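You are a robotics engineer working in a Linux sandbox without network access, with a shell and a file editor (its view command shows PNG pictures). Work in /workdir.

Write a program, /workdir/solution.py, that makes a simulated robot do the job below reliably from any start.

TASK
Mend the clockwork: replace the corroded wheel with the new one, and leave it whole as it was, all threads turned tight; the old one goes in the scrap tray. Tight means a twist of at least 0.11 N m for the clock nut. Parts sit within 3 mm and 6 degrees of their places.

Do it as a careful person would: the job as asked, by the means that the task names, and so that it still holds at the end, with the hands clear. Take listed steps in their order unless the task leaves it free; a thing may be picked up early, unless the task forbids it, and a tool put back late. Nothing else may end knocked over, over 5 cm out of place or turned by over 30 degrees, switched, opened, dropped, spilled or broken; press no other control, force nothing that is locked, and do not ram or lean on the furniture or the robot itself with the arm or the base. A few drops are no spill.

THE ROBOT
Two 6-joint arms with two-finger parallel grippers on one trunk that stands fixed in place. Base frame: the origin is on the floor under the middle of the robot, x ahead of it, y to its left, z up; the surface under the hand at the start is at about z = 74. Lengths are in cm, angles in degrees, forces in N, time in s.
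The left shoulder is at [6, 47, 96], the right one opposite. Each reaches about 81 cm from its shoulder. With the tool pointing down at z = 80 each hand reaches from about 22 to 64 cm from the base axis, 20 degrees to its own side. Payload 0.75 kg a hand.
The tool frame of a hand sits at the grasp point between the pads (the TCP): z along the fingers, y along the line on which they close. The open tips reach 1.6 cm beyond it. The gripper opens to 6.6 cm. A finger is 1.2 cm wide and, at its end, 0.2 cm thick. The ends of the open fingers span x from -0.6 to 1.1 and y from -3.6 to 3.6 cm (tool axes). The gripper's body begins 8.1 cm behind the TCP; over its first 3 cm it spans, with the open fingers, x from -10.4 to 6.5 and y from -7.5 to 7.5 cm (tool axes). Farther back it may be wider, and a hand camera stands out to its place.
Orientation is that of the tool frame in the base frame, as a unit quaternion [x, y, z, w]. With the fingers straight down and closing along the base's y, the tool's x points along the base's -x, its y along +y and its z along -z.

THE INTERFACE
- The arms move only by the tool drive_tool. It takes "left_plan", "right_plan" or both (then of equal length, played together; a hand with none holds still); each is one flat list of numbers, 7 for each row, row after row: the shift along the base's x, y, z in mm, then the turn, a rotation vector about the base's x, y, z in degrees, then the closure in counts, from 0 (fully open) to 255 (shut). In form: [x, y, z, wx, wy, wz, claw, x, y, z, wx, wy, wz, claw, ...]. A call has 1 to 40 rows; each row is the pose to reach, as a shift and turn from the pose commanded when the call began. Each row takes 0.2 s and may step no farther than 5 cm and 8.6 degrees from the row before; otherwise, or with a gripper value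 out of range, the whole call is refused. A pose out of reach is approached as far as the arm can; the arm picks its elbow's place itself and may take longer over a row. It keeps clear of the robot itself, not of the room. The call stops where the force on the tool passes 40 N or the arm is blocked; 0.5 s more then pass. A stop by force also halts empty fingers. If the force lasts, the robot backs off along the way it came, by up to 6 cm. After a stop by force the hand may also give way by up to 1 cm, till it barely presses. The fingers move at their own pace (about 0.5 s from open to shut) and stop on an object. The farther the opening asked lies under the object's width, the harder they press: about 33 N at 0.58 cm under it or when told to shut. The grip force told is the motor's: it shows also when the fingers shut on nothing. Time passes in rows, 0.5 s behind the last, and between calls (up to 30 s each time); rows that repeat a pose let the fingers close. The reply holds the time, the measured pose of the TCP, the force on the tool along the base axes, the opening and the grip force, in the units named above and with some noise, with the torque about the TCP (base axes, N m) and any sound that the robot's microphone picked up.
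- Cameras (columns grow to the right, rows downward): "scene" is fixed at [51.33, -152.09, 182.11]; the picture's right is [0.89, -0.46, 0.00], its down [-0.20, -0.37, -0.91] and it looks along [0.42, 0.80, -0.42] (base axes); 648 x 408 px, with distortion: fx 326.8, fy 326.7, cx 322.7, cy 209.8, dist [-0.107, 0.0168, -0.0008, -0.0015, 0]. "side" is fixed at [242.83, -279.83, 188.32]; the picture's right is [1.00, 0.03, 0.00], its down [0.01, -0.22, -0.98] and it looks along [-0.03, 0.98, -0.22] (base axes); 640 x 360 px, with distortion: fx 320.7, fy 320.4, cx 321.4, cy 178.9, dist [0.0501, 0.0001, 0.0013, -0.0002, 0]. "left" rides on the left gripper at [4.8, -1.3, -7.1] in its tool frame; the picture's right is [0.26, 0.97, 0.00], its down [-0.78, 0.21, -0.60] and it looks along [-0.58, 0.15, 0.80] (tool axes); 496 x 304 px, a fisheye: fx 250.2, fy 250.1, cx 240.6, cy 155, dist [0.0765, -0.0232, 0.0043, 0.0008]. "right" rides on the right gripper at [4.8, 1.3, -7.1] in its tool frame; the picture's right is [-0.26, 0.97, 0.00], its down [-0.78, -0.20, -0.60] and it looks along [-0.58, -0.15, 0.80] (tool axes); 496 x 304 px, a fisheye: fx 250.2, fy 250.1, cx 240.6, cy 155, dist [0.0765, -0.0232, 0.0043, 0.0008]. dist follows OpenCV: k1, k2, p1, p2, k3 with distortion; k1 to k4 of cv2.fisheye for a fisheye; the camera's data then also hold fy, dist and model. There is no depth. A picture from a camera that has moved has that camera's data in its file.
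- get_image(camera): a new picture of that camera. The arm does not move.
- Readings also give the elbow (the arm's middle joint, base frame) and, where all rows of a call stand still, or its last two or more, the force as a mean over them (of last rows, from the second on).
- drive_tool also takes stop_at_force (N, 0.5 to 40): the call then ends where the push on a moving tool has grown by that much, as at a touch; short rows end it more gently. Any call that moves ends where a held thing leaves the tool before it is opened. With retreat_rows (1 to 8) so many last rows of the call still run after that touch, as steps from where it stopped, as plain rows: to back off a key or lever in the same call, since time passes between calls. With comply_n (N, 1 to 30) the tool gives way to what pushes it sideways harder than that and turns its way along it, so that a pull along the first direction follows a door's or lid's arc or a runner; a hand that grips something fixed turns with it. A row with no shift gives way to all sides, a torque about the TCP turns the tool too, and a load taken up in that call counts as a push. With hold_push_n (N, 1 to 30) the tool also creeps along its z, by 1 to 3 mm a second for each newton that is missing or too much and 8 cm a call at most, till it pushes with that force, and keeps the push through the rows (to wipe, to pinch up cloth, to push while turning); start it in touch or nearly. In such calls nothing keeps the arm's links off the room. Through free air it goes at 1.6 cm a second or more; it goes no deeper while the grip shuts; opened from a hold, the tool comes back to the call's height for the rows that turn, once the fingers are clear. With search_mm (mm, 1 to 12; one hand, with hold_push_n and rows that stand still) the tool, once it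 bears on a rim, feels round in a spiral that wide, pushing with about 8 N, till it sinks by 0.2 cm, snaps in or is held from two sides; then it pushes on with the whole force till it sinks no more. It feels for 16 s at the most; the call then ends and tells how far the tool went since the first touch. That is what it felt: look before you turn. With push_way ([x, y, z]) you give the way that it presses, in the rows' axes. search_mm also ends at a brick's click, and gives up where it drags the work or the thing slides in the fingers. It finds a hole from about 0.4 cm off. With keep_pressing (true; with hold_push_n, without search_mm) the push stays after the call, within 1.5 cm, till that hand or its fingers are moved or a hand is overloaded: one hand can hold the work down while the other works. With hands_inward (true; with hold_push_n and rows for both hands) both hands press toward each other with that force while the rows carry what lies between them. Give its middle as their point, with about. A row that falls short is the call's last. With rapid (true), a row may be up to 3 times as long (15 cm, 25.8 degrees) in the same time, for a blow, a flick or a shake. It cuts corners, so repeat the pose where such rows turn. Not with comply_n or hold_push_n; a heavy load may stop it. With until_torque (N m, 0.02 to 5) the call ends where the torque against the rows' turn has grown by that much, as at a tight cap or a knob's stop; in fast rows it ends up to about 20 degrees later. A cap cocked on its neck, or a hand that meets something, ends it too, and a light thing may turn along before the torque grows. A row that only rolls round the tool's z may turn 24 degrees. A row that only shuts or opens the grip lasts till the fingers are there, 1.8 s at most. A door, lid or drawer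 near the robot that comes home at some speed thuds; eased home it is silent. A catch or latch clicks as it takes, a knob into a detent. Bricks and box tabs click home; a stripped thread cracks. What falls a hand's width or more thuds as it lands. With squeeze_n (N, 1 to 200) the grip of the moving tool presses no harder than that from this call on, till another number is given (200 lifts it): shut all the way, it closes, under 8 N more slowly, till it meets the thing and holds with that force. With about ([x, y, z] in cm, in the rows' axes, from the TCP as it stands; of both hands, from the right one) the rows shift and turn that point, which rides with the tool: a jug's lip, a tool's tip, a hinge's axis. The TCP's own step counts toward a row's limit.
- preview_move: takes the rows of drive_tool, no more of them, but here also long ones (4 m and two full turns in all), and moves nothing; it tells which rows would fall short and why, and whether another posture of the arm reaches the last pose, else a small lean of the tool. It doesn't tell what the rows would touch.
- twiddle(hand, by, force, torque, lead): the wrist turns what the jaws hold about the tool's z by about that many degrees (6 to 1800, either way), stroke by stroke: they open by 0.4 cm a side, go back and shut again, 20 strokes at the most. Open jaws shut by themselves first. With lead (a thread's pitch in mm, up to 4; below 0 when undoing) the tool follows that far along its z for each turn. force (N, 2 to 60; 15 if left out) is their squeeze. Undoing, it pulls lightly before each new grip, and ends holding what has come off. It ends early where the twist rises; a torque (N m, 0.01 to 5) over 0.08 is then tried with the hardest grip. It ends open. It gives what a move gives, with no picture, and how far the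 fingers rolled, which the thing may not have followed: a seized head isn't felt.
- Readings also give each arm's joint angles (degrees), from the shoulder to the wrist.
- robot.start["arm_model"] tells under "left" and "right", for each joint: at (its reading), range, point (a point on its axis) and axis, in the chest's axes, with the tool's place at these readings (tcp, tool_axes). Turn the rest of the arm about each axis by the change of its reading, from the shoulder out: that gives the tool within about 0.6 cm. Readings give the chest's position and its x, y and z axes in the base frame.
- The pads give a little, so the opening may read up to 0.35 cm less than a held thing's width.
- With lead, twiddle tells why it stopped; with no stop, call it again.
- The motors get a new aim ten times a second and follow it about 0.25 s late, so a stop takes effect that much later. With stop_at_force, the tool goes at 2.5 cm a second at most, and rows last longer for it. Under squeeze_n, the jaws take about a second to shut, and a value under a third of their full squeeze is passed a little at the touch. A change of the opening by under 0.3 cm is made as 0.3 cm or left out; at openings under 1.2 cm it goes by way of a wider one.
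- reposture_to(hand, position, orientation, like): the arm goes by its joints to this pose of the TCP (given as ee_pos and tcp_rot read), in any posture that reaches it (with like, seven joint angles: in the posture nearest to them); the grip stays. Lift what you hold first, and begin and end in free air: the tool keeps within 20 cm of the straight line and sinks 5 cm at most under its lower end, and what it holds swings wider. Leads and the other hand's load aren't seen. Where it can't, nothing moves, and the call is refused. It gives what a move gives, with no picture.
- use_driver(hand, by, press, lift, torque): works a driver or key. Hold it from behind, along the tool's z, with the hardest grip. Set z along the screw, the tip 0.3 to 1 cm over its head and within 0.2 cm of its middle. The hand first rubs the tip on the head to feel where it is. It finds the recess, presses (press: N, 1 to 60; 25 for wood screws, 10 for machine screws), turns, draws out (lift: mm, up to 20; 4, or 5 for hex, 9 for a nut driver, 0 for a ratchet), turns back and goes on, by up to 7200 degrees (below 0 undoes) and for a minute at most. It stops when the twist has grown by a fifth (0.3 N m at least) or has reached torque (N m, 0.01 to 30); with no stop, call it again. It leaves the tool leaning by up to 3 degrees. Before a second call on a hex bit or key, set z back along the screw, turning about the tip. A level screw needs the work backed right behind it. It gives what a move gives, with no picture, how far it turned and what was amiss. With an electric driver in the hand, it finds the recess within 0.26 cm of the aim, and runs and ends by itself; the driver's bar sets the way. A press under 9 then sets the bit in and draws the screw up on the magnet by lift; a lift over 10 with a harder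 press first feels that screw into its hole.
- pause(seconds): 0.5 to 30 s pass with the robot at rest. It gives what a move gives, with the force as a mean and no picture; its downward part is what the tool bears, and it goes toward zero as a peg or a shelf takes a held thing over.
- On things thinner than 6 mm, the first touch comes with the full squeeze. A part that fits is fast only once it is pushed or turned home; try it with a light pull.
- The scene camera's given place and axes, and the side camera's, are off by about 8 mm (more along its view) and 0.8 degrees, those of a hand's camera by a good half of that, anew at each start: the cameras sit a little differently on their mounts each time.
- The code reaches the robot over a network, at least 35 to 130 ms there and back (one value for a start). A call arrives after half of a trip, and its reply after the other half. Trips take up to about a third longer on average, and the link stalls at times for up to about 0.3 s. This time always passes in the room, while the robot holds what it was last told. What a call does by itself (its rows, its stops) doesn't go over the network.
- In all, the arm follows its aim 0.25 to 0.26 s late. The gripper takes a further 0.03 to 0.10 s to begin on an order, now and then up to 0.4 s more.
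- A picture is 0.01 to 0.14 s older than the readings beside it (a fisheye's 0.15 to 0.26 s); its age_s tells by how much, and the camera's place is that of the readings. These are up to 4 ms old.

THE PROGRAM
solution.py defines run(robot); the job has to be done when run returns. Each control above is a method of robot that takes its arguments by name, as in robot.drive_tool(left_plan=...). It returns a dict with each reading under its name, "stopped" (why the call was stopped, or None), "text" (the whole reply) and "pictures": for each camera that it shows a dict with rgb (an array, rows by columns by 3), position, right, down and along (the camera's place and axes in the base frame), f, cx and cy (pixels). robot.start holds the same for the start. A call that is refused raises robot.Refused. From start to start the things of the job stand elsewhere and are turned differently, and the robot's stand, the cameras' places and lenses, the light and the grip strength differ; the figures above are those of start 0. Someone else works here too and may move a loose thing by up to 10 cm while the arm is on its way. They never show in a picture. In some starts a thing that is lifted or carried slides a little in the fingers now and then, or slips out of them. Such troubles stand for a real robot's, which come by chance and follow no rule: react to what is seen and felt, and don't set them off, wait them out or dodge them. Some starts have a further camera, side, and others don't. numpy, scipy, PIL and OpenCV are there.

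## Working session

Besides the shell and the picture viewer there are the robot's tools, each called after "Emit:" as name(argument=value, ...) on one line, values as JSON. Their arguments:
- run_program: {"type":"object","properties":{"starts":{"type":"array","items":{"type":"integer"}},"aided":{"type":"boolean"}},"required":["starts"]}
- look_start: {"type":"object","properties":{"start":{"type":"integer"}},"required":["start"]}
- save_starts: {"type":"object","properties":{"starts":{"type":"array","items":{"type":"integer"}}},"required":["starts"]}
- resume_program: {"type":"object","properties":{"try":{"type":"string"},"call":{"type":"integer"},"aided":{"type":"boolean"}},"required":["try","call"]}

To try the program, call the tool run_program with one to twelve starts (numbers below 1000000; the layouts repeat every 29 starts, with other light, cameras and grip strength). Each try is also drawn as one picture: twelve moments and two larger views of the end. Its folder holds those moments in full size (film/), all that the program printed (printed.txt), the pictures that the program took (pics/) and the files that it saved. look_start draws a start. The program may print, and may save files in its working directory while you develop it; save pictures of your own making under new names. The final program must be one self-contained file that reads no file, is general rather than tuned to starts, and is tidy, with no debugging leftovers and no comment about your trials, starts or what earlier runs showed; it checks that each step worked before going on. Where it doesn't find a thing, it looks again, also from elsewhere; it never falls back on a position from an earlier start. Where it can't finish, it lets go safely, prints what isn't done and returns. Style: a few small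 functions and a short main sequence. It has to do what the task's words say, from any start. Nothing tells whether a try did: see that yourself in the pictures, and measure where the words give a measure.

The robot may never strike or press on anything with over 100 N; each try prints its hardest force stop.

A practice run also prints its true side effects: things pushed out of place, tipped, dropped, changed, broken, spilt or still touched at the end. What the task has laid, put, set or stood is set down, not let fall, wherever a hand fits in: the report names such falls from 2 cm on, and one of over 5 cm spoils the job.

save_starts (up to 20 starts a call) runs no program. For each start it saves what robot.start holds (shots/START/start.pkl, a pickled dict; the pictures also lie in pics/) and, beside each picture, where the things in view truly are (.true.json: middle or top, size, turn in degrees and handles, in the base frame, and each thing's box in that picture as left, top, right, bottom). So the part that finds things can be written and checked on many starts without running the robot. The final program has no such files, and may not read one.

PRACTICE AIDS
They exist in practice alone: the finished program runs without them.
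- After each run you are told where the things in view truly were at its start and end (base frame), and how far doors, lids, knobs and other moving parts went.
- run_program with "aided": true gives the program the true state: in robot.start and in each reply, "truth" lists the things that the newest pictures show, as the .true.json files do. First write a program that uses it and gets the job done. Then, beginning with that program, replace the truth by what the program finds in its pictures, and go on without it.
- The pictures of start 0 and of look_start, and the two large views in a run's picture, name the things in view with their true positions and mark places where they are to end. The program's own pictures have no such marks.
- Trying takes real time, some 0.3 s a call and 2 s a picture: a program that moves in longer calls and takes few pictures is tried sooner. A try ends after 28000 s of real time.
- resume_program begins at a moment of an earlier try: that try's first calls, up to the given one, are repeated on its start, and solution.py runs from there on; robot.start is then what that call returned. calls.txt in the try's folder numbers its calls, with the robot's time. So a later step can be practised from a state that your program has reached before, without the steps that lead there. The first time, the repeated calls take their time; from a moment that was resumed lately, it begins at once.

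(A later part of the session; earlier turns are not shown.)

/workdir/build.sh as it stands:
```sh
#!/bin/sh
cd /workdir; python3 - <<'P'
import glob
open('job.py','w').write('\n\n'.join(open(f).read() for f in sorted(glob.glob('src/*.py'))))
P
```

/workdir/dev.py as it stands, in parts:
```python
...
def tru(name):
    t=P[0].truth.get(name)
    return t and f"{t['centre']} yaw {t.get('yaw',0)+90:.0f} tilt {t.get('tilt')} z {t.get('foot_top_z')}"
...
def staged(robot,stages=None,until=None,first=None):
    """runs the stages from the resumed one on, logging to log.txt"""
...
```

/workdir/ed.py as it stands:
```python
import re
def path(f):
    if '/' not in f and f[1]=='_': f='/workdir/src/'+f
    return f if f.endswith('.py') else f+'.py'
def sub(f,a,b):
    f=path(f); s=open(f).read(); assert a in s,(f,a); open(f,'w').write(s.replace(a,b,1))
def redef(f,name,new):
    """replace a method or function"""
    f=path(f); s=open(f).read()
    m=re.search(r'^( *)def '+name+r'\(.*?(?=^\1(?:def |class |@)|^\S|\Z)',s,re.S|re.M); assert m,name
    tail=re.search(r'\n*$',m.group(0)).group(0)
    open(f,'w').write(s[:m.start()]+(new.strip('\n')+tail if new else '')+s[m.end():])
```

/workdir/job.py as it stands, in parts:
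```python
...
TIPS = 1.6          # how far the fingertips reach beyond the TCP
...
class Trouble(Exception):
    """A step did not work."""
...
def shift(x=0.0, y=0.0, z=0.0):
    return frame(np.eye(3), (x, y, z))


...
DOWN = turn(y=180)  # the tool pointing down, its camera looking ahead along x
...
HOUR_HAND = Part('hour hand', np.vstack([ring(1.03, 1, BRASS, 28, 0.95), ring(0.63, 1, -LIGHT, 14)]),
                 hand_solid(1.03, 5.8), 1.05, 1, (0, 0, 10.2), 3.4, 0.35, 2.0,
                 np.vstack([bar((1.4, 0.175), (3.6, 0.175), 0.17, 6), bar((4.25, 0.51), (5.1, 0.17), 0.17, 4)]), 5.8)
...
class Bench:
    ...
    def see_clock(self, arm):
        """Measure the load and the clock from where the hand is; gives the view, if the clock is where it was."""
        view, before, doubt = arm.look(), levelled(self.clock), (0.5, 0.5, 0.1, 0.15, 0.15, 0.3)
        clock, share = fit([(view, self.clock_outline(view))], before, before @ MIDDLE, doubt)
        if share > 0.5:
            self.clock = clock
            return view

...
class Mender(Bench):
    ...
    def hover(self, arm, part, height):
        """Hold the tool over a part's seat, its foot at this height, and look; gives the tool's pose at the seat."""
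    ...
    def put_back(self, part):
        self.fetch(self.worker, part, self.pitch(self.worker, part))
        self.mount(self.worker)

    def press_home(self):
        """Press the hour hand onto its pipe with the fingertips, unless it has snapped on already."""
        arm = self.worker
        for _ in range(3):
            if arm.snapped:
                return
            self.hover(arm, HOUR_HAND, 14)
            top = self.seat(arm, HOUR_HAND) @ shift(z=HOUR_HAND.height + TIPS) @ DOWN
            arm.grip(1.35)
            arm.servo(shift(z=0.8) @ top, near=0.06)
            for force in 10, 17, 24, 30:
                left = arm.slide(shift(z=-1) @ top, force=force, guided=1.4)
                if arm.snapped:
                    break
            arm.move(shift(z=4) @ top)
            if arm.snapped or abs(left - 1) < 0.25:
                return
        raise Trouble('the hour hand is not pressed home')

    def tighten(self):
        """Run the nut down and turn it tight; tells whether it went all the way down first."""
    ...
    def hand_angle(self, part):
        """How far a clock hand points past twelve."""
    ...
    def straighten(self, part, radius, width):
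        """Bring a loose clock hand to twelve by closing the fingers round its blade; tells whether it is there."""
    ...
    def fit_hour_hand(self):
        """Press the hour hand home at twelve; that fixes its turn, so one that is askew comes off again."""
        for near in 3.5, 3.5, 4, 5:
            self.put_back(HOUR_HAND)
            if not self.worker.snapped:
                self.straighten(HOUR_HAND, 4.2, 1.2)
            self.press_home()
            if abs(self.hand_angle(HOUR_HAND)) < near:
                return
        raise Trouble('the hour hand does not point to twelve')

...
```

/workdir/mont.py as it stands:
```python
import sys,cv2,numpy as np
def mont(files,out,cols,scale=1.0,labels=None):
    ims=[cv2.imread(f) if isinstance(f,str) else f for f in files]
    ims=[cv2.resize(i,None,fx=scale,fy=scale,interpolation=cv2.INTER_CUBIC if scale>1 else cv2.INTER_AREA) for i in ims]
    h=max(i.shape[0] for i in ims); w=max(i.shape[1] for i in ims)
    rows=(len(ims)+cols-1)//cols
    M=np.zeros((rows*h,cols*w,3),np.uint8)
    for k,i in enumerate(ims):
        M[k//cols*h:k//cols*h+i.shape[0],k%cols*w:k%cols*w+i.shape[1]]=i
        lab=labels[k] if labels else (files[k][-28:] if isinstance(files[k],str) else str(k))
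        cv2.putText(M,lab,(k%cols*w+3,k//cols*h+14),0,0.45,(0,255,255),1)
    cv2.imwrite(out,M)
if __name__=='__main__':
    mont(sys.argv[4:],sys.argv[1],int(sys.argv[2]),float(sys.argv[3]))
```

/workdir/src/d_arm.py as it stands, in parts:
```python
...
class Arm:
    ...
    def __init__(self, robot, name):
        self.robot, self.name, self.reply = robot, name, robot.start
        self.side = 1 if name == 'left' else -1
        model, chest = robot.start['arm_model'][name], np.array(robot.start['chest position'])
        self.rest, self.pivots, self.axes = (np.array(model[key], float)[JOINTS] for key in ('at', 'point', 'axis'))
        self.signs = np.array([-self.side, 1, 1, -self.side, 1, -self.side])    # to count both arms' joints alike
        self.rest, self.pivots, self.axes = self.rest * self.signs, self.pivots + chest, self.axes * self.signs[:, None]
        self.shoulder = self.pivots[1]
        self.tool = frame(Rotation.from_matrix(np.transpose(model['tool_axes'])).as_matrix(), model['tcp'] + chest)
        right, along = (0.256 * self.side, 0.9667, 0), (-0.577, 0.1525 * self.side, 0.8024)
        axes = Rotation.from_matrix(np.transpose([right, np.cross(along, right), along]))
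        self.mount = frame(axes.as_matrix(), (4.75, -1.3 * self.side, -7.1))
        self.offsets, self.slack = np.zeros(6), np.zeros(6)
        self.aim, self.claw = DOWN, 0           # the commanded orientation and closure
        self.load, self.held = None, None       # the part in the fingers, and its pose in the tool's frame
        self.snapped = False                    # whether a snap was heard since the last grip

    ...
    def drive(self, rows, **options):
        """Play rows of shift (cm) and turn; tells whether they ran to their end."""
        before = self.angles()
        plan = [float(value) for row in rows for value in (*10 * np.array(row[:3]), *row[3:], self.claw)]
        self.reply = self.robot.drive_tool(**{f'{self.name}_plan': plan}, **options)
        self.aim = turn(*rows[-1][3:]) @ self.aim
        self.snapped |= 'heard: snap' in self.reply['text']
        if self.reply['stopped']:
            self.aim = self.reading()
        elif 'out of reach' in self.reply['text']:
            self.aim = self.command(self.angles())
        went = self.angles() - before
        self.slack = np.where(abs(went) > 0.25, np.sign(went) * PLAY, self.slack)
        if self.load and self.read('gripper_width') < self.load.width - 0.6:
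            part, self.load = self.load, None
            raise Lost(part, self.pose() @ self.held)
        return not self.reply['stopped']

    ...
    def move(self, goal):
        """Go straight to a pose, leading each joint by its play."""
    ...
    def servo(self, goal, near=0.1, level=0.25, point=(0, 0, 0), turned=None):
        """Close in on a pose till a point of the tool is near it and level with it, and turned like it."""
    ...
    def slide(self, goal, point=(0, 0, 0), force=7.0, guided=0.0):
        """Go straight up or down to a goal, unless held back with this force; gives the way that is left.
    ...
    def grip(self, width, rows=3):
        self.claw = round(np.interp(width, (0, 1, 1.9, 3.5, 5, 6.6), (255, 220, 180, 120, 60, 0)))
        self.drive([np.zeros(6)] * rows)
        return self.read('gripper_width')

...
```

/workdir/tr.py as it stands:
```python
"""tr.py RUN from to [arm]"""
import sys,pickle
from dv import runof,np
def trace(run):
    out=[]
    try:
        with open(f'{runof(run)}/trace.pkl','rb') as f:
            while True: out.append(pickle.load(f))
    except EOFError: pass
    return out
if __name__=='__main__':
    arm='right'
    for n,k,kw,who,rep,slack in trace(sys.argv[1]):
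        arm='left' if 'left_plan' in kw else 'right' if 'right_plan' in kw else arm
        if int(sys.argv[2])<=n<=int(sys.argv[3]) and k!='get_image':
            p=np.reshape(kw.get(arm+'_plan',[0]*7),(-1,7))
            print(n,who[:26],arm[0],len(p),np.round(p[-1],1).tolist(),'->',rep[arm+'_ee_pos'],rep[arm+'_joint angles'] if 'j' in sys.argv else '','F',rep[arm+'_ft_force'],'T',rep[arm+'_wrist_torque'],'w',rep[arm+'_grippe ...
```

Emit:
resume_program(try="074_start145", call=294, aided=true)

```text
start 145: the program ran to its end; ended at 579 s after 276 calls; force stops 0; side effects: none; picture: runs/076_start145/film.png
truly, at the start (base frame, cm): clock movement middle [46.3, -5.0, 80.8], turned -74.0 degrees; hour wheel middle [46.3, -5.0, 83.3], turned -74.0 degrees; new wheel middle [53.9, 20.1, 74.9], turned 165.0 degrees; dial ring middle [47.0, -4.8, 83.2], turned -74.0 degrees; minute hand middle [49.5, -4.0, 85.8], turned -74.0 degrees; hour hand middle [48.5, -4.3, 84.7], turned -74.0 degrees; clock nut middle [46.3, -5.0, 87.1], turned -74.0 degrees; corroded wheel middle [42.6, -2.9, 81.7], turned -74.0 degrees; scrap tray top [52.0, -36.0, 74.4], turned -90.0 degrees; scrap tray middle [52.0, -36.0, 75.2], turned -90.0 degrees
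truly, at the end (base frame, cm): clock movement middle [46.3, -5.0, 80.8], turned -74.0 degrees; hour wheel middle [46.3, -5.0, 83.3], turned -74.0 degrees; new wheel middle [53.9, 20.1, 74.9], turned 165.0 degrees; dial ring middle [47.0, -4.7, 83.2], turned -74.0 degrees; minute hand middle [51.7, -22.4, 74.5], turned -76.0 degrees; hour hand middle [31.6, 9.0, 74.5], turned -31.0 degrees; clock nut middle [30.3, -19.4, 74.7], turned -9.0 degrees; corroded wheel middle [42.6, -2.9, 81.7], turned -74.0 degrees; scrap tray top [52.0, -36.0, 74.4], turned -90.0 degrees; scrap tray middle [52.0, -36.0, 75.2], turned -90.0 degrees; leaflet middle [72.0, -32.8, 87.3], turned -91.0 degrees
done trial  lost [] calls 276 pics 26 real 312
```

```bash
cd /workdir && cp old/solution_073.py solution.py; d=$(ls -d runs/*start145 | tail -1); echo $d; grep -E '##|slide (draw_up|mount)' $d/log.txt | cut -c1-330
```

```text
runs/076_start145
    slide draw_up<attempt 17 calls left 0.06 err [-0.05 -0.26  0.06  0.88 -0.54  0.14] z/F 0.00/-4 0.19/-7 0.39/-6 0.62/-5 0.69/-6 0.88/-5 1.12/-5 1.27/-4 1.49/-5 1.76/-4 2.04/-5 2.36/-5 2.64/-4 2.86/-5 3.16/-5 3.37/-5 3.73/-4
## give 0.02 came True GAP [ 0.2   0.45  3.77  0.04 -1.6   0.78] inhand [-0.05 -0.11  0.03 -0.88 -1.34 -1.29] F [0.1, -0.2, -4.0] T [-0.01, 0.14, -0.02] [47.0, -4.5, 87.2] yaw 17 tilt 2 z [86.3, 88.0]
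    slide mount<attempt 12 calls left 0.04 err [-0.07 -0.06 -0.04 -1.31 -0.52  0.09] z/F 0.00/-2 -0.20/-2 -0.78/-2 -0.80/-1 -0.87/-1 -1.04/-1 -1.28/-1 -1.61/-0 -1.80/-1 -2.02/-1 -2.12/0 -2.17/4
    slide draw_up<attempt 22 calls left -0.07 err [-0.08 -0.37 -0.07  1.44 -0.8  -0.52] z/F 0.00/1 0.01/-3 0.11/-5 0.35/-6 0.57/-4 0.69/-7 0.93/-3 0.99/-4 1.18/-4 1.18/-4 1.40/-6 1.52/-5 1.68/-4 1.94/-5 2.21/-5 2.49/-4 2.68/-5 2.86/-5 3.36/-4 3.42/-4 3.71/-5 3.86/-4
## give 0.02 came True GAP [ 0.22  0.57  3.55 -1.72 -0.62  1.63] inhand [-0.05 -0.1   0.23  0.01 -1.49 -1.92] F [-0.8, 0.6, -4.2] T [-0.04, 0.15, -0.01] [47.0, -4.3, 87.2] yaw 18 tilt 2 z [86.3, 88.1]
    slide mount<attempt 15 calls left 0.18 err [-0.06 -0.21 -0.18 -1.38 -0.26  0.02] z/F 0.00/-1 -0.22/-1 -0.36/-1 -0.38/-2 -0.64/2 -0.65/1 -0.69/1 -0.73/3 -1.05/-1 -1.35/-0 -1.57/1 -1.78/1 -1.88/4 -1.89/5 -1.90/11
    slide draw_up<attempt 20 calls left -0.00 err [-0.13 -0.19 -0.    1.42 -0.78  0.46] z/F 0.00/-0 0.15/-3 0.51/-4 0.52/-5 0.61/-5 0.85/-5 1.01/-5 1.27/-4 1.35/-4 1.41/-5 1.62/-5 1.81/-4 2.03/-5 2.28/-4 2.49/-5 2.81/-5 2.99/-4 3.27/-6 3.47/-5 3.80/-4
## give 0.035 came True GAP [ 0.23  0.2   3.59 -0.48 -1.34 -0.05] inhand [-0.07 -0.21  0.23 -0.91 -1.02 -0.75] F [-0.1, 0.8, -4.5] T [0.03, 0.15, -0.05] [47.1, -4.6, 87.2] yaw 16 tilt 2 z [86.3, 88.0]
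    slide mount<attempt 11 calls left 0.30 err [-0.04 -0.1  -0.3  -0.65  0.63 -0.42] z/F 0.00/-2 -0.22/-0 -0.43/1 -0.45/2 -0.47/1 -0.84/-2 -1.00/-0 -1.18/0 -1.37/1 -1.55/2 -1.55/9
    slide draw_up<attempt 19 calls left -0.01 err [-0.02 -0.22 -0.01  1.2  -0.67  0.16] z/F 0.00/-6 0.04/-6 0.18/-6 0.38/-6 0.67/-6 0.78/-6 1.07/-6 1.28/-5 1.54/-5 1.76/-5 2.02/-5 2.31/-4 2.60/-5 2.79/-5 3.01/-5 3.28/-5 3.65/-5 3.67/-4 3.79/-5
## give 0.01 came True GAP [ 0.11  0.33  3.69 -1.14 -2.19  0.58] inhand [-0.06 -0.18  0.15 -0.01 -0.99 -1.65] F [0.1, 0.2, -4.8] T [0.05, 0.15, -0.04] [46.9, -4.5, 87.3] yaw 17 tilt 3 z [86.2, 88.3]
    slide mount<attempt 12 calls left 0.21 err [-0.02 -0.04 -0.21 -0.35 -0.2  -0.01] z/F 0.00/-1 -0.15/-1 -0.35/-0 -0.42/-0 -0.58/-0 -0.86/-0 -1.18/0 -1.36/0 -1.51/2 -1.55/3 -1.54/6 -1.55/9
    slide draw_up<attempt 10 calls left 2.72 err [ 0.04 -0.01  2.72  0.8  -0.44  0.22] z/F 0.00/2 0.04/-4 0.10/-5 0.31/-5 0.42/-6 0.68/-6 0.84/-5 0.89/-8 0.95/-9 1.06/-13
    slide draw_up<attempt 11 calls left 0.05 err [-0.01 -0.03 -0.05 -0.06  0.32  0.14] z/F 0.00/-2 0.00/-3 0.00/-2 -0.01/1 -0.06/2 -0.29/1 -0.36/2 -0.48/1 -0.61/2 -0.81/4 -0.91/9
## give 0.02 came False GAP [-0.01  0.01  0.01 -0.2  -1.41 -0.28] inhand [-0.02  0.    0.13 -0.23 -2.41 -1.02] F [0.7, -0.8, 9.2] T [-0.07, 0.13, -0.3] [47.0, -4.7, 83.4] yaw 16 tilt 1 z [82.7, 84.0]
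```

```bash
cd /workdir && python3 tr.py 076_start145 248 266 j | cut -c1-220; python3 tr.py 076_start145 12 26 j | cut -c1-220
```

```text
Traceback (most recent call last):
  File "/workdir/tr.py", line 13, in <module>
    for n,k,kw,who,rep,slack in trace(sys.argv[1]):
                                ~~~~~^^^^^^^^^^^^^
  File "/workdir/tr.py", line 7, in trace
    with open(f'{runof(run)}/trace.pkl','rb') as f:
                 ~~~~~^^^^^
  File "/workdir/dv.py", line 17, in runof
    def runof(r): return r if '/' in r else (glob.glob(f'/workdir/runs/{int(r.split("_")[0]):03d}_start{r.split("_")[1]}') if '_' in r else glob.glob(f'/workdir/runs/{int(r):03d}_*'))[0]
                                            ~~~~~~~~~~~~~~~~~~~~~~~~~~~~~~~~~~~~~~~~~~~~~~~~~~~~~~~~~~~~~~~~~~~~~~~~~~~~~~~~~~~~~~~~~~~~~~~~~~~~~~~~~~~~~~~~~~~~~~~~~~~~~~~~~~~~~~~~~~~^^^
IndexError: list index out of range
Traceback (most recent call last):
  File "/workdir/tr.py", line 13, in <module>
    for n,k,kw,who,rep,slack in trace(sys.argv[1]):
                                ~~~~~^^^^^^^^^^^^^
  File "/workdir/tr.py", line 7, in trace
    with open(f'{runof(run)}/trace.pkl','rb') as f:
                 ~~~~~^^^^^
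  File "/workdir/dv.py", line 17, in runof
    def runof(r): return r if '/' in r else (glob.glob(f'/workdir/runs/{int(r.split("_")[0]):03d}_start{r.split("_")[1]}') if '_' in r else glob.glob(f'/workdir/runs/{int(r):03d}_*'))[0]
                                            ~~~~~~~~~~~~~~~~~~~~~~~~~~~~~~~~~~~~~~~~~~~~~~~~~~~~~~~~~~~~~~~~~~~~~~~~~~~~~~~~~~~~~~~~~~~~~~~~~~~~~~~~~~~~~~~~~~~~~~~~~~~~~~~~~~~~~~~~~~~^^^
IndexError: list index out of range
```

```bash
cd /workdir && python3 tr.py 76_145 248 262 j | cut -c1-220; python3 tr.py 76_145 12 24 j | cut -c1-220
```

```text
248 drive<nudge<slide r 1 [-0.2, -0.7, -2.9, -0.0, 0.0, -0.0, 80.0] -> [40.21, -6.33, 84.54] [48.8, 45.2, 0.0, 61.1, 3.1, 77.0, -53.4] F [1.9, 1.9, 0.7] T [-0.04, 0.0, 0.02] w 4.54 0.0 
249 drive<nudge<slide r 1 [-0.2, -0.7, -2.2, -0.0, 0.0, -0.0, 80.0] -> [40.13, -6.44, 84.23] [48.8, 45.2, 0.0, 61.8, 3.1, 76.4, -53.4] F [2.2, 2.4, 0.3] T [-0.04, 0.03, 0.04] w 4.54 0.1 
250 drive<grip<grab r 3 [0.0, 0.0, 0.0, 0.0, 0.0, 0.0, 255.0] -> [40.13, -6.45, 84.23] [48.8, 45.2, 0.0, 61.8, 3.1, 76.5, -53.2] F [-0.2, -1.4, 0.1] T [0.17, -0.28, -0.13] w 2.96 26.0 
251 drive<move<draw_up r 3 [-0.5, -0.7, -0.9, 0.4, -4.0, -0.7, 255.0] -> [40.14, -6.49, 84.07] [49.6, 43.2, 0.0, 65.7, 0.7, 71.9, -50.7] F [4.3, 4.3, 4.1] T [-0.06, 0.18, -0.12] w 2.94 25.6 
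252 drive<nudge<slide r 1 [0.1, -0.4, 2.9, 0.0, 0.0, -0.0, 255.0] -> [40.13, -6.5, 84.06] [49.7, 43.0, 0.0, 66.1, 0.5, 71.5, -50.5] F [5.7, 6.4, 2.1] T [-0.14, 0.16, -0.2] w 2.94 26.8 
253 drive<slide<draw_up r 1 [1.1, 1.3, 2.5, 0.0, 0.0, 0.0, 255.0] -> [40.12, -6.5, 84.1] [49.7, 43.1, 0.0, 66.0, 0.5, 71.7, -50.5] F [0.9, 1.6, -4.2] T [-0.03, 0.09, -0.21] w 2.94 26.1 
254 drive<slide<draw_up r 1 [0.2, 0.3, 2.5, 0.0, 0.0, 0.0, 255.0] -> [40.12, -6.5, 84.16] [49.7, 43.1, 0.0, 65.8, 0.5, 71.9, -50.4] F [2.5, 1.4, -4.8] T [-0.03, 0.11, -0.21] w 2.94 25.8 
255 drive<slide<draw_up r 1 [0.5, 0.3, 2.5, 0.0, 0.0, 0.0, 255.0] -> [40.12, -6.54, 84.37] [49.7, 43.1, 0.0, 65.4, 0.4, 72.6, -50.4] F [1.9, 1.3, -5.4] T [-0.05, 0.08, -0.18] w 2.94 26.3 
256 drive<slide<draw_up r 1 [0.4, 0.3, 2.5, 0.0, 0.0, 0.0, 255.0] -> [40.09, -6.51, 84.48] [49.7, 43.1, 0.0, 65.1, 0.5, 73.0, -50.4] F [1.1, 2.1, -5.9] T [0.01, 0.07, -0.18] w 2.94 26.1 
257 drive<slide<draw_up r 1 [0.2, 0.4, 2.5, 0.0, 0.0, 0.0, 255.0] -> [40.1, -6.5, 84.74] [49.7, 43.1, 0.0, 64.6, 0.4, 73.7, -50.4] F [1.3, 0.1, -6.2] T [-0.05, 0.12, -0.19] w 2.94 26.0 
258 drive<slide<draw_up r 1 [0.2, 0.0, 2.5, 0.0, 0.0, 0.0, 255.0] -> [40.11, -6.48, 84.9] [49.7, 43.1, 0.0, 64.3, 0.4, 74.1, -50.4] F [0.5, 1.3, -5.4] T [-0.04, 0.07, -0.16] w 2.94 25.7 
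259 drive<slide<draw_up r 1 [0.1, 0.3, 2.5, 0.0, 0.0, 0.0, 255.0] -> [40.1, -6.48, 84.95] [49.7, 43.1, 0.0, 64.2, 0.4, 74.2, -50.4] F [0.9, 0.2, -8.1] T [0.02, 0.1, -0.24] w 2.94 25.7 
260 drive<slide<draw_up r 1 [0.2, 0.0, 2.5, 0.0, 0.0, 0.0, 255.0] -> [40.1, -6.48, 85.01] [49.7, 43.1, 0.0, 64.0, 0.5, 74.4, -50.4] F [0.9, 2.1, -8.9] T [-0.01, 0.1, -0.19] w 2.94 26.5 
261 drive<slide<draw_up r 1 [0.2, 0.4, 2.5, 0.0, 0.0, 0.0, 255.0] -> [40.08, -6.48, 85.12] [49.7, 43.1, 0.0, 63.8, 0.5, 74.8, -50.4] F [1.5, 3.5, -12.8] T [0.1, 0.19, -0.27] w 2.96 26.1 
262 drive<nudge<slide r 1 [-1.3, -2.8, -6.3, 0.0, 0.0, -0.0, 255.0] -> [40.1, -6.48, 85.02] [49.7, 43.1, 0.0, 64.1, 0.5, 74.4, -50.4] F [6.2, 5.5, -2.3] T [0.07, 0.11, -0.28] w 2.95 26.1 
12 drive<grip<grab r 3 [0.0, 0.0, 0.0, 0.0, 0.0, 0.0, 255.0] -> [40.16, -6.48, 84.04] [48.7, 44.7, 0.0, 63.0, 3.1, 75.0, -52.9] F [-0.1, -2.0, 0.7] T [-0.02, -0.09, -0.12] w 2.95 25.6 
13 drive<move<draw_up r 3 [1.4, 1.4, 13.9, 1.5, -4.8, -0.3, 255.0] -> [40.16, -6.55, 83.9] [49.5, 42.6, 0.0, 67.2, 0.8, 70.1, -50.9] F [5.3, 5.5, -0.9] T [-0.07, 0.21, -0.11] w 2.95 26.3 
14 drive<nudge<slide r 1 [-0.1, -0.2, 2.9, 0.0, 0.0, -0.0, 255.0] -> [40.15, -6.56, 83.89] [49.5, 42.5, 0.0, 67.4, 0.8, 69.9, -50.8] F [6.8, 7.8, -4.0] T [-0.03, 0.15, -0.14] w 2.94 26.7 
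15 drive<slide<draw_up r 1 [1.4, 1.6, 2.5, 0.0, 0.0, 0.0, 255.0] -> [40.15, -6.58, 84.08] [49.5, 42.5, 0.0, 67.0, 0.7, 70.5, -50.7] F [2.0, 3.8, -6.7] T [0.05, 0.13, -0.23] w 2.94 25.9 
16 drive<slide<draw_up r 1 [0.4, 0.8, 2.5, 0.0, 0.0, 0.0, 255.0] -> [40.15, -6.57, 84.28] [49.6, 42.5, 0.0, 66.6, 0.7, 71.2, -50.7] F [1.8, 2.8, -5.5] T [0.05, 0.17, -0.16] w 2.94 25.4 
17 drive<slide<draw_up r 1 [0.3, 0.6, 2.5, 0.0, 0.0, 0.0, 255.0] -> [40.14, -6.55, 84.51] [49.6, 42.6, 0.0, 66.1, 0.8, 71.9, -50.6] F [-0.3, 0.4, -5.2] T [-0.04, 0.09, -0.2] w 2.94 25.7 
18 drive<slide<draw_up r 1 [-0.1, 0.1, 2.5, 0.0, 0.0, 0.0, 255.0] -> [40.12, -6.56, 84.58] [49.6, 42.6, 0.0, 66.0, 0.7, 72.1, -50.6] F [2.6, 2.2, -6.4] T [-0.03, 0.15, -0.18] w 2.94 26.0 
19 drive<slide<draw_up r 1 [0.5, 0.4, 2.5, 0.0, 0.0, 0.0, 255.0] -> [40.12, -6.56, 84.77] [49.6, 42.6, 0.0, 65.5, 0.8, 72.7, -50.7] F [1.4, 0.9, -5.0] T [-0.01, 0.17, -0.11] w 2.94 26.3 
20 drive<slide<draw_up r 1 [0.3, 0.2, 2.5, 0.0, 0.0, 0.0, 255.0] -> [40.13, -6.54, 85.01] [49.6, 42.6, 0.0, 65.1, 0.8, 73.3, -50.8] F [0.7, 0.5, -5.2] T [-0.01, 0.09, -0.1] w 2.94 25.7 
21 drive<slide<draw_up r 1 [0.1, 0.1, 2.5, 0.0, 0.0, 0.0, 255.0] -> [40.13, -6.53, 85.16] [49.6, 42.5, 0.0, 64.8, 0.8, 73.7, -50.9] F [0.3, 0.1, -4.5] T [0.01, 0.15, -0.06] w 2.94 25.8 
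22 drive<slide<draw_up r 1 [0.0, 0.0, 2.5, 0.0, 0.0, 0.0, 255.0] -> [40.03, -6.49, 85.38] [49.7, 42.4, 0.0, 64.7, 0.8, 74.1, -50.9] F [1.1, 0.4, -5.1] T [0.01, 0.14, -0.07] w 2.94 25.8 
23 drive<slide<draw_up r 1 [0.2, 0.1, 2.5, 0.0, 0.0, 0.0, 255.0] -> [40.02, -6.47, 85.65] [49.7, 42.2, 0.0, 64.5, 0.8, 74.5, -50.9] F [0.9, -0.1, -4.5] T [0.02, 0.12, -0.06] w 2.94 25.9 
24 drive<slide<draw_up r 1 [0.2, -0.0, 2.5, 0.0, 0.0, 0.0, 255.0] -> [40.04, -6.49, 85.93] [49.7, 42.0, 0.0, 64.2, 0.8, 75.0, -50.9] F [0.0, 0.6, -5.3] T [-0.06, 0.16, -0.03] w 2.94 25.9 
```

```bash
cd /workdir && grep -B3 -A2 -E 'heard: snap' runs/074_start153/log.txt | cut -c1-260; grep -h -o 'heard: [a-z ]*' runs/*/log.txt | sort | uniq -c; grep -h -A1 'heard: snap' runs/0[4-7]*/log.txt | grep 'slide press' | sed 's/err.*z\/F//' | cut -c1-200 | tail -50; head -5 runs/073_start153/calls.txt
```

```text
  GAP hour hand [ 0.02  0.02  4.15  0.37 -0.22  0.26] HELD [ 0.26 -0.01  1.45 -0.4   0.96  2.5 ]
    servo aim<mount<put_back 0 calls ok None err [-0.   -0.03 -0.25 -0.42 -0.09 -0.26]
    slide mount<put_back<fit_hour_hand 17 calls left 1.22 err [-0.05  0.01 -1.22 -0.82  0.21 -1.07] z/F 0.00/1 -0.25/-0 -0.54/0 -0.77/0 -0.99/0 -1.14/1 -1.31/0 -1.36/2 -1.62/1 -1.81/1 -2.01/2 -2.33/1 -2.60/2 -2.76/1 -3.04/1 -3.11/4 -3.14/10
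   >> drive_tool the right tool went since the first touch: [-0.13, 0.12, -0.9] | heard: snap | stopped in row 2 (right hand): it sank and bears again, or is held from two sides; the commanded pose is now the measured one
    slide mount<put_back<fit_hour_hand 1 calls left 0.33 err [ 0.1  -0.08 -0.33 -0.53  0.08 -1.  ] z/F 0.00/6
      truth hour hand [46.0, -7.1, 84.7] yaw 44 tilt 0 z [84.2, 85.2]
     71 heard: pop
     45 heard: snap
      9 heard: snap 
      2 heard: thud
      1 heard: thud 
    slide press_home 5 calls left 0.85  0.00/13 0.00/12 0.00/15 -0.09/15 -0.08/19
    slide press_home<set_hour_hand 7 calls left 0.87  0.00/10 -0.01/11 -0.09/12 -0.08/15 -0.07/17 -0.07/17 -0.07/19
    slide press_home<set_hour_hand 7 calls left 0.85  0.00/1 -0.23/2 -0.44/2 -0.46/5 -0.47/7 -0.50/10 -0.58/15
    slide press_home<set_hour_hand 6 calls left 0.89  0.00/1 -0.20/2 -0.42/2 -0.45/10 -0.56/10 -0.56/12
    slide press_home<set_hour_hand 10 calls left 0.95  0.00/-1 0.01/0 -0.29/1 -0.75/3 -0.75/4 -0.76/6 -0.77/7 -0.78/9 -0.79/9 -0.87/10
    slide press_home<set_hour_hand 8 calls left 0.93  0.00/1 -0.31/2 -0.43/1 -0.45/4 -0.47/8 -0.48/9 -0.58/10 -0.58/12
    slide press_home<set_hour_hand 4 calls left 0.85  0.00/13 -0.06/11 -0.07/14 -0.07/18
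    slide press_home<fit_hour_hand<attempt 11 calls left 0.82  0.00/0 -0.04/0 -0.03/2 -0.14/2 -0.15/1 -0.38/2 -0.47/1 -0.56/3 -0.58/7 -0.58/9 -0.67/11
    slide press_home<fit_hour_hand<attempt 7 calls left 0.88  0.00/-0 -0.05/-1 -0.13/4 -0.14/6 -0.15/7 -0.23/9 -0.23/11
    slide press_home<fit_hour_hand<attempt 4 calls left 0.86  0.00/14 -0.01/14 -0.10/16 -0.10/17
    slide press_home<fit_hour_hand<attempt 7 calls left 0.81  0.00/0 -0.23/1 -0.49/-0 -0.57/2 -0.66/3 -0.68/7 -0.79/12
    slide press_home<fit_hour_hand<attempt 10 calls left 0.88  0.00/0 -0.90/1 -0.91/1 -0.91/4 -0.92/4 -0.93/6 -1.04/8 -1.04/8 -1.04/9 -1.04/12
    slide press_home<fit_hour_hand<attempt 6 calls left 0.93  0.00/13 -0.12/12 -0.12/16 -0.12/16 -0.12/16 -0.12/20
    slide press_home<fit_hour_hand<attempt 9 calls left 0.65  0.00/0 -0.01/-0 -0.31/0 -0.43/5 -0.44/6 -0.48/7 -0.48/8 -0.48/10 -0.48/11
    slide press_home<fit_hour_hand<attempt 5 calls left 0.90  0.00/11 0.00/12 0.00/15 0.00/17 0.00/19
    slide press_home<fit_hour_hand<attempt 10 calls left 0.96  0.00/-0 -0.27/-1 -0.63/-0 -0.67/1 -0.68/2 -0.67/4 -0.69/6 -0.70/7 -0.77/9 -0.77/11
    slide press_home<fit_hour_hand<attempt 6 calls left 0.89  0.00/11 0.00/13 0.00/13 0.00/15 0.00/16 0.00/19
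    slide press_home<fit_hour_hand<attempt 12 calls left 0.86  0.00/-0 -0.44/-0 -0.79/-1 -0.81/-0 -0.80/1 -0.81/-1 -0.83/2 -0.86/6 -0.87/7 -0.97/8 -0.98/9 -0.98/10
    slide press_home<fit_hour_hand<attempt 8 calls left 0.89  0.00/0 -0.11/0 -0.15/4 -0.14/4 -0.15/7 -0.26/8 -0.26/7 -0.26/10
    slide press_home<fit_hour_hand<attempt 4 calls left 0.86  0.00/12 0.00/14 0.00/16 0.00/17
    slide press_home<fit_hour_hand<attempt 9 calls left 0.87  0.00/1 -0.34/0 -0.34/2 -0.34/4 -0.35/5 -0.35/7 -0.31/10 -0.41/10 -0.41/10
    slide press_home<fit_hour_hand<attempt 7 calls left 0.86  0.00/0 -0.18/1 -0.29/2 -0.44/2 -0.45/6 -0.55/10 -0.55/12
    slide press_home<fit_hour_hand<attempt 4 calls left 0.85  0.00/15 0.00/14 0.00/16 0.00/19
    slide press_home<fit_hour_hand<rebuild 3 calls left 0.85  0.00/13 0.00/15 0.00/17
    slide press_home<fit_hour_hand<rebuild 3 calls left 0.86  0.00/11 -0.02/16 -0.02/18
    slide press_home<fit_hour_hand<rebuild 7 calls left 0.79  0.00/11 -0.01/12 -0.10/13 -0.10/15 -0.09/16 -0.09/17 -0.09/20
    slide press_home<fit_hour_hand<rebuild 8 calls left 0.84  0.00/1 -0.35/-0 -0.43/0 -0.55/1 -0.68/4 -0.77/10 -0.78/10 -0.78/12
    slide press_home<fit_hour_hand<rebuild 9 calls left 0.86  0.00/1 -0.47/1 -0.58/2 -0.68/1 -0.73/2 -0.89/7 -0.91/9 -0.99/9 -0.99/12
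    slide press_home<fit_hour_hand<rebuild 4 calls left 0.87  0.00/14 0.00/15 0.00/17 0.00/19
    slide press_home<fit_hour_hand<rebuild 10 calls left 1.04  0.00/-0 -0.47/0 -0.60/1 -0.60/1 -0.62/4 -0.62/5 -0.63/7 -0.63/8 -0.71/8 -0.71/12
    slide press_home<fit_hour_hand<rebuild 6 calls left 0.88  0.00/11 -0.09/11 -0.09/12 -0.09/14 -0.10/16 -0.10/19
    slide press_home<fit_hour_hand<rebuild 4 calls left 0.89  0.00/12 0.00/15 0.00/16 0.01/18
    slide press_home<fit_hour_hand<rebuild 11 calls left 0.87  0.00/0 -0.41/-1 -0.78/-0 -0.88/0 -0.90/4 -0.91/6 -0.93/8 -0.94/8 -1.00/10 -1.00/9 -1.00/13
    slide press_home<fit_hour_hand<rebuild 4 calls left 0.91  0.00/21 -0.14/23 -0.14/24 -0.14/26
    slide press_home<fit_hour_hand<rebuild 12 calls left 0.85  0.00/0 -0.04/1 -0.17/0 -0.25/0 -0.59/1 -0.73/1 -0.91/1 -1.03/5 -1.04/7 -1.05/8 -1.11/8 -1.11/11
    slide press_home<fit_hour_hand<rebuild 6 calls left 0.90  0.00/12 0.00/12 0.00/15 0.00/16 0.00/16 0.00/20
    slide press_home<fit_hour_hand<rebuild 4 calls left 0.91  0.00/12 0.00/14 -0.01/16 0.00/18
1 2.6 s drive_tool
2 3.9 s drive_tool
3 5.5 s drive_tool
4 6.8 s drive_tool
5 8.8 s drive_tool
```

```bash
cd /workdir && cat pv.py | head -30; awk '/get_image/{n++; if(n>66) print n-1": "$0}' runs/073_start153/calls.txt | tr '\n' ';'; ls runs/073_start153/pics | wc -l; ls runs/073_start153/pics | sed -n 1,12p
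```

```text
"""pv.py RUN_START from to step cols scale : montage of a run's own pictures"""
import sys,cv2,glob,re
from mont import mont
r,s=sys.argv[1].split('_'); a,b,st,cols=map(int,sys.argv[2:6]); sc=float(sys.argv[6])
fs=sorted(glob.glob(f'runs/{int(r):03d}_start{s}/pics/*.png'),key=lambda f:int(f.split('/')[-1].split('_')[0]))
idx=list(range(len(fs)))[a:b:st]
mont([cv2.imread(fs[i]) for i in idx],'/workdir/v/m1.png',cols,sc,[f"{i} {fs[i].split('/')[-1][:-4]}" for i in idx])
66: 783 968.0 s get_image;67: 787 970.7 s get_image;68: 812 1002.8 s get_image;69: 818 1009.1 s get_image;70: 820 1010.5 s get_image;71: 843 1032.7 s get_image;72: 847 1040.0 s get_image;73: 860 1052.6 s get_image;74: 871 1066.3 s get_image;75: 873 1067.4 s get_image;76: 896 1086.0 s get_image;77: 903 1098.0 s get_image;78: 914 1108.8 s get_image;79: 923 1121.0 s get_image;80: 926 1122.8 s get_image;81: 940 1133.9 s get_image;82: 1006 1259.2 s get_image;83: 1017 1270.7 s get_image;84: 1036 1290.5 s get_image;178
000_left.json
000_left.png
000_right.json
000_right.png
000_scene.json
000_scene.png
000_side.json
000_side.png
010_left.json
010_left.png
012_left.json
012_left.png
```

```bash
cd /workdir && python3 pv.py 73_153 66 89 1 6 0.6
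```

```text
(no output)
```

View /workdir/v/m1.png

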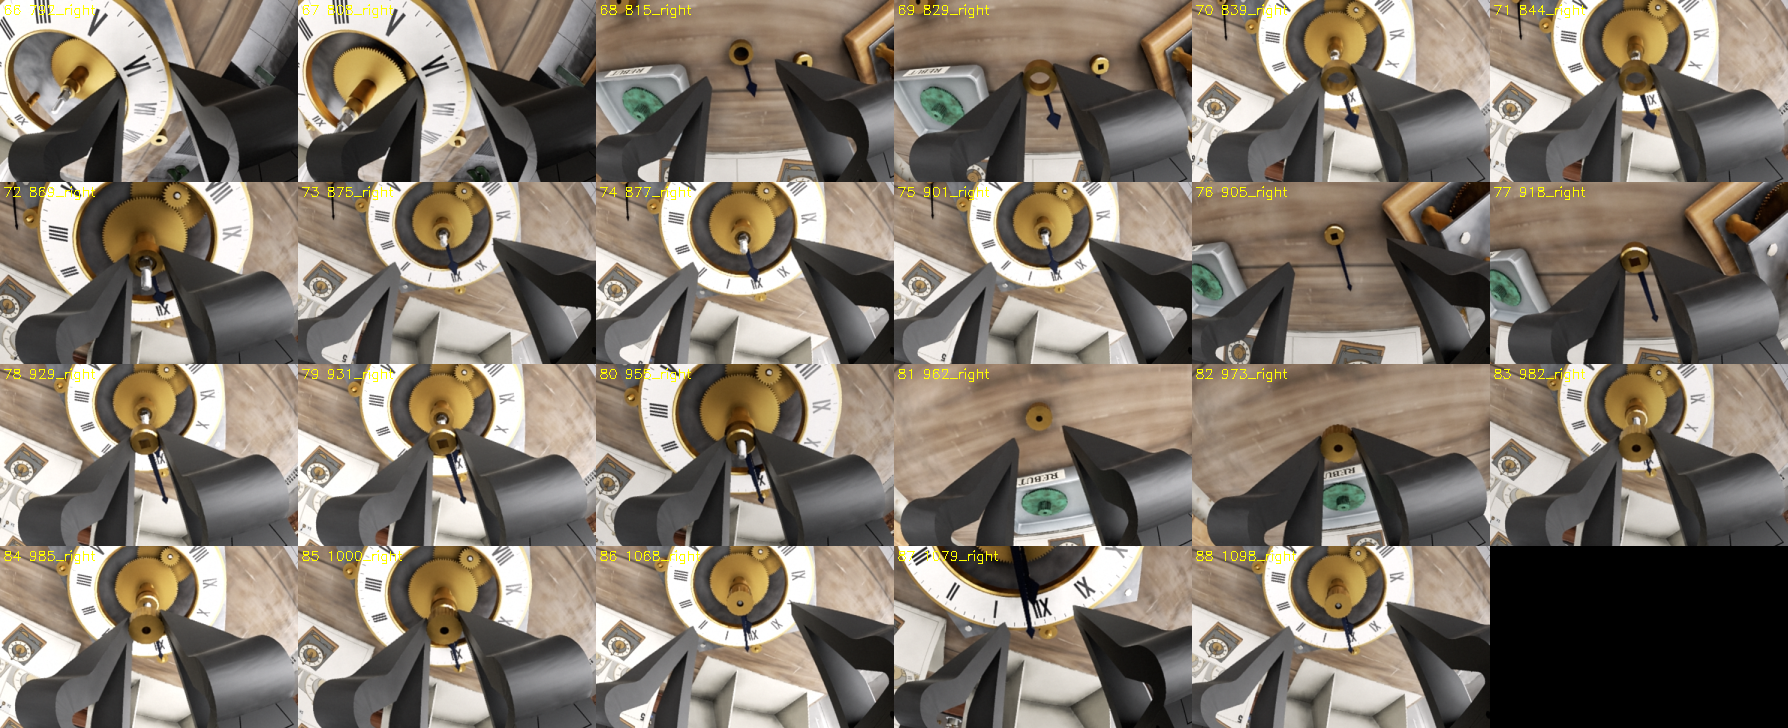

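```bash
cd /workdir && cat > solution.py <<'P'
import numpy as np
def show(r):
    print([r['right_'+k] for k in ('ee_pos','ft_force','gripper_width')],[l for l in r['text'].split('\n') if 'heard' in l or 'stopped' in l])
def truth(robot):
    for c in 'right','scene':
        r=robot.get_image(camera=c)
        print([(t['centre'],t.get('tilt'),t.get('foot_top_z')) for t in r['truth'] if t['name']=='hour hand' and 'centre' in t])
def run(robot):
    show(robot.start); truth(robot)
    claw=round(np.interp(1.35,(1,1.9),(220,180)))
    for _ in range(8):
        r=robot.drive_tool(right_plan=[0,0,-2.5,0,0,0,claw]); show(r)
        if r['right_ft_force'][2]>35: break
    truth(robot)
    r=robot.drive_tool(right_plan=[0,0,40,0,0,0,claw,0,0,80,0,0,0,claw]); show(r); truth(robot)
P
```

```text
(no output)
```

Emit:
resume_program(try="073_start153", call=839, aided=true)

```text
start 153: the program ran to its end; ended at 1031 s after 9 calls; force stops 0; side effects: none; picture: runs/077_start153/film.png
truly, at the start (base frame, cm): clock movement middle [44.3, -8.8, 80.8], turned -47.0 degrees; hour wheel middle [44.3, -8.8, 83.3], turned -47.0 degrees; new wheel middle [52.7, 19.6, 74.9], turned 127.0 degrees; dial ring middle [44.8, -8.3, 83.2], turned -47.0 degrees; minute hand middle [46.7, -6.5, 85.8], turned -47.0 degrees; hour hand middle [46.0, -7.2, 84.7], turned -47.0 degrees; clock nut middle [44.3, -8.8, 87.1], turned -47.0 degrees; corroded wheel middle [40.1, -8.6, 81.7], turned -47.0 degrees; scrap tray top [52.0, -46.0, 74.4], turned -90.0 degrees; scrap tray middle [52.0, -46.0, 75.2], turned -90.0 degrees
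truly, at the end (base frame, cm): clock movement middle [44.3, -8.8, 80.8], turned -47.0 degrees; hour wheel middle [44.3, -8.8, 83.3], turned -46.0 degrees; new wheel middle [40.1, -8.6, 81.7], turned 91.0 degrees; dial ring middle [44.8, -8.3, 83.2], turned -47.0 degrees; minute hand middle [49.7, -27.3, 74.5], turned -76.0 degrees; hour hand middle [46.0, -7.2, 84.8], turned -46.0 degrees; clock nut middle [39.6, -44.1, 74.7], turned -51.0 degrees; corroded wheel middle [52.1, -46.6, 75.3], turned 49.0 degrees; scrap tray top [52.0, -46.0, 74.4], turned -90.0 degrees; leaflet middle [72.0, -34.9, 87.3], turned -90.0 degrees; leaflet middle [74.1, 14.5, 87.3], turned 90.0 degrees; scrap tray middle [52.0, -46.0, 75.2], turned -90.0 degrees
[[45.05, -8.97, 87.02], [-5.6, -6.8, 30.2], 1.33] []
[([46.0, -7.2, 84.8], 0, [84.3, 85.3])]
[([46.0, -7.2, 84.8], 0, [84.3, 85.3])]
[[45.08, -8.95, 87.02], [-5.7, -6.6, 32.3], 1.33] []
[[45.1, -8.93, 87.01], [-6.9, -7.6, 35.4], 1.33] []
[([46.0, -7.2, 84.8], 0, [84.3, 85.3])]
[([46.0, -7.2, 84.8], 0, [84.3, 85.3])]
[[44.58, -9.34, 89.88], [-1.4, -0.8, -1.6], 1.36] []
[([46.0, -7.2, 84.8], 0, [84.3, 85.3])]
[([46.0, -7.2, 84.8], 0, [84.3, 85.3])]
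```

```bash
cd /workdir && cp old/solution_073.py solution.py; ls runs | tail -2
```

```text
076_start145
077_start153
```

```bash
cd /workdir && ls runs/077_start153/pics | tail -14; python3 - <<'P'
import cv2,glob
from mont import mont
fs=sorted(glob.glob('runs/077_start153/pics/*right.png'),key=lambda f:int(f.split('/')[-1].split('_')[0]))[-3:]
mont([cv2.resize(cv2.imread(f)[40:220,140:360],None,fx=3,fy=3,interpolation=cv2.INTER_CUBIC) for f in fs],'v/m1.png',3,1,[f[-14:] for f in fs])
P
```

```text
899_right.json
899_right.png
900_scene.json
900_scene.png
903_right.json
903_right.png
904_scene.json
904_scene.png
906_right.json
906_right.png
907_scene.json
907_scene.png
```

View /workdir/v/m1.png

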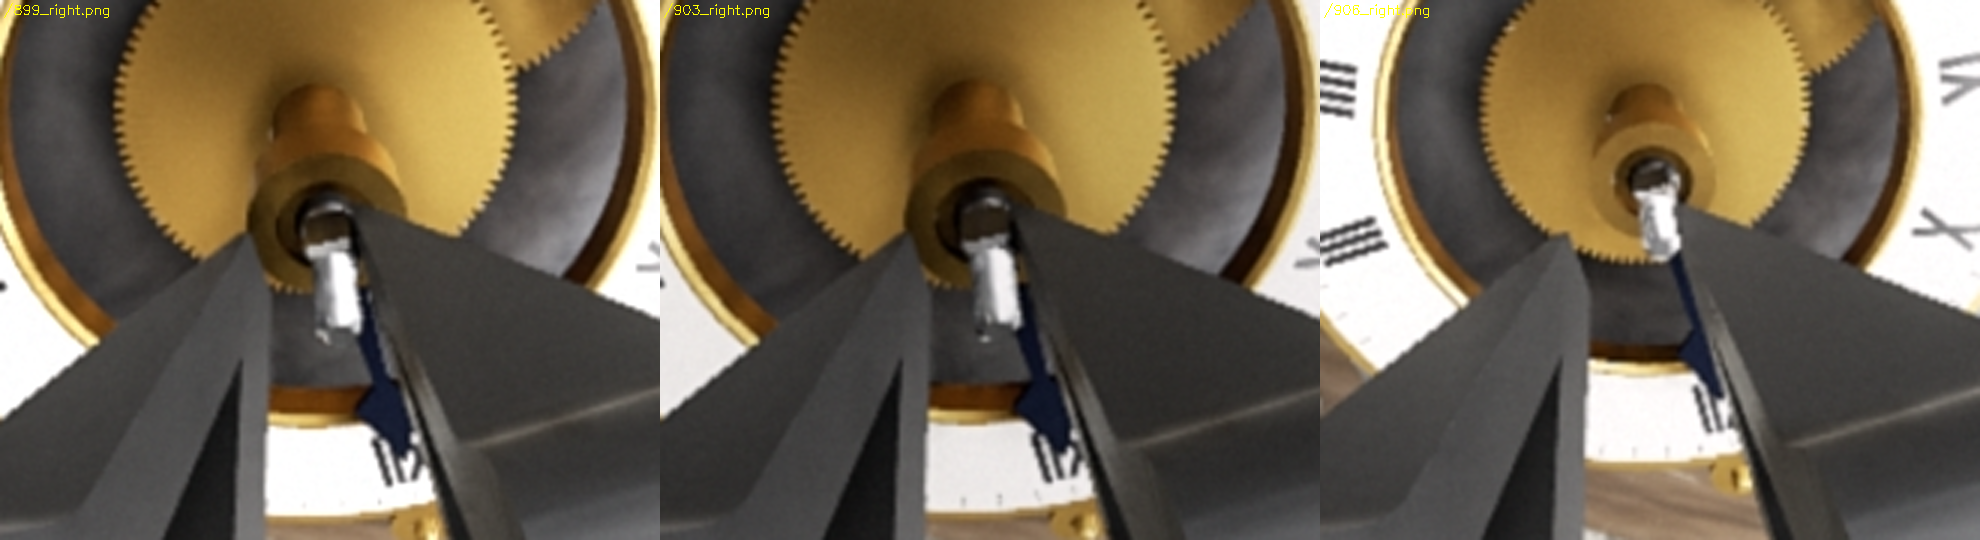

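```bash
cd /workdir && python3 - <<'P'
from ed import *
redef('g_work','press_home','''
    def press_home(self):
        """Press the hour hand onto its pipe with the fingertips, one on each side of the arbor, till it snaps on."""
        arm, hub = self.worker, shift(*HOUR_HAND.seat) @ shift(z=HOUR_HAND.height + TIPS) @ DOWN
        for _ in range(4):
            self.hover(arm, HOUR_HAND, 14)
            arm.grip(1.6)
            arm.servo(shift(z=1) @ self.clock @ hub, near=0.15)
            self.see_clock(arm)
            arm.servo(shift(z=0.8) @ self.clock @ hub, near=0.06)
            for force in 10, 17, 24, 30:
                left = arm.slide(shift(z=-1) @ self.clock @ hub, force=force, guided=1.4)
                if arm.snapped:
                    break
            arm.move(shift(z=4) @ self.clock @ hub)
            if arm.snapped:
                return
        if abs(left - 1) > 0.25:
            raise Trouble('the hour hand is not pressed home')
''')
sub('g_work',"""                self.straighten(HOUR_HAND, 4.2, 1.2)
            self.press_home()
""","""                self.straighten(HOUR_HAND, 4.2, 1.2)
                self.press_home()
""")
sub('d_arm',"""        self.snapped |= 'heard: snap' in self.reply['text']
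""","""        self.snapped |= 'heard: snap' in self.reply['text']
        self.snapped &= 'heard: pop' not in self.reply['text']
""")
sub('d_arm',"# whether a snap was heard since the last grip","# whether the part last gripped was heard to snap on")
P
./build.sh; cat x8.py; grep '=== STATE' runs/074_start153/log.txt
```

```text
import sys; sys.path.insert(0,'/workdir')
from dev import *
def run(robot): staged(robot,until=None)
=== STATE measure_arms t=90.4 calls 62
=== STATE make_room t=118.0 calls 82
=== STATE strip_clock_nut t=118.0 calls 82
=== STATE strip_minute_hand t=267.1 calls 171
=== STATE strip_hour_hand t=329.3 calls 232
=== STATE strip_dial_ring t=389.8 calls 291
=== STATE strip_hour_wheel t=450.0 calls 345
=== STATE strip t=519.0 calls 414
=== STATE scrap t=591.5 calls 477
=== STATE fit_wheel_new_wheel t=630.0 calls 507
=== STATE fit_wheel t=689.5 calls 559
=== STATE rebuild_hour_wheel t=689.5 calls 559
=== STATE rebuild_dial_ring t=761.1 calls 633
=== STATE rebuild_hour_hand t=816.5 calls 684
=== STATE rebuild_minute_hand t=885.6 calls 742
=== STATE rebuild_clock_nut t=953.4 calls 791
=== STATE rebuild t=1127.8 calls 900
=== STATE set_minute_hand t=1190.9 calls 958
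=== STATE withdraw t=1198.7 calls 963
```

```bash
cd /workdir && cat > x11.py <<'P'
import sys; sys.path.insert(0,'/workdir')
from dev import *
def trial(b):
    a=b.worker; see=b.see_clock
    for off in (0,0),(0,0.25),(0,-0.3),(0.35,0),(0,0),(-0.3,0.1):
        b.put_back(HOUR_HAND); print('## mounted snapped',a.snapped,tru('hour hand'))
        if a.snapped: b.put_back(HOUR_HAND); print('## mounted snapped',a.snapped,tru('hour hand'))
        if a.snapped: continue
        def s(arm):
            v=see(arm); b.clock=b.clock@shift(*off); return v
        b.see_clock=s; b.press_home(); del b.see_clock
        print('## off',off,'snapped',a.snapped,'angle',b.hand_angle(HOUR_HAND),tru('hour hand'))
def run(robot): staged(robot,stages=[('x',None)]*5+[('trial',trial)])
P
cp x11.py solution.py
```

```text
(no output)
```

Emit:
resume_program(try="074_start153", call=742, aided=true)

```text
start 153: the program ran to its end; ended at 1744 s after 904 calls; force stops 0; side effects: none; picture: runs/078_start153/film.png
truly, at the start (base frame, cm): clock movement middle [44.3, -8.8, 80.8], turned -47.0 degrees; hour wheel middle [44.3, -8.8, 83.3], turned -47.0 degrees; new wheel middle [52.7, 19.6, 74.9], turned 127.0 degrees; dial ring middle [44.8, -8.3, 83.2], turned -47.0 degrees; minute hand middle [46.7, -6.5, 85.8], turned -47.0 degrees; hour hand middle [46.0, -7.2, 84.7], turned -47.0 degrees; clock nut middle [44.3, -8.8, 87.1], turned -47.0 degrees; corroded wheel middle [40.1, -8.6, 81.7], turned -47.0 degrees; scrap tray top [52.0, -46.0, 74.4], turned -90.0 degrees; scrap tray middle [52.0, -46.0, 75.2], turned -90.0 degrees
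truly, at the end (base frame, cm): clock movement middle [44.3, -8.8, 80.8], turned -47.0 degrees; hour wheel middle [44.3, -8.8, 83.3], turned -46.0 degrees; new wheel middle [40.1, -8.6, 81.7], turned 94.0 degrees; dial ring middle [44.8, -8.3, 83.2], turned -47.0 degrees; minute hand middle [50.2, -26.7, 74.5], turned -72.0 degrees; hour hand middle [45.9, -7.2, 84.7], turned -46.0 degrees; clock nut middle [39.8, -43.8, 74.7], turned -53.0 degrees; corroded wheel middle [52.2, -46.2, 75.3], turned 47.0 degrees; scrap tray top [52.0, -46.0, 74.4], turned -90.0 degrees; leaflet middle [72.0, -34.9, 87.3], turned -90.0 degrees; leaflet middle [74.1, 14.5, 87.3], turned 90.0 degrees; scrap tray middle [52.0, -46.0, 75.2], turned -90.0 degrees
done rebuild_minute_hand Trouble('the parts keep getting lost') lost ['hour hand', 'hour hand', 'hour hand', 'hour hand', 'hour hand', 'hour hand', 'hour hand', 'hour hand', 'hour hand', 'hour hand', 'hour hand', 'hour hand', 'hour hand', 'hour hand'] calls 904 pics 46 real 1183
```

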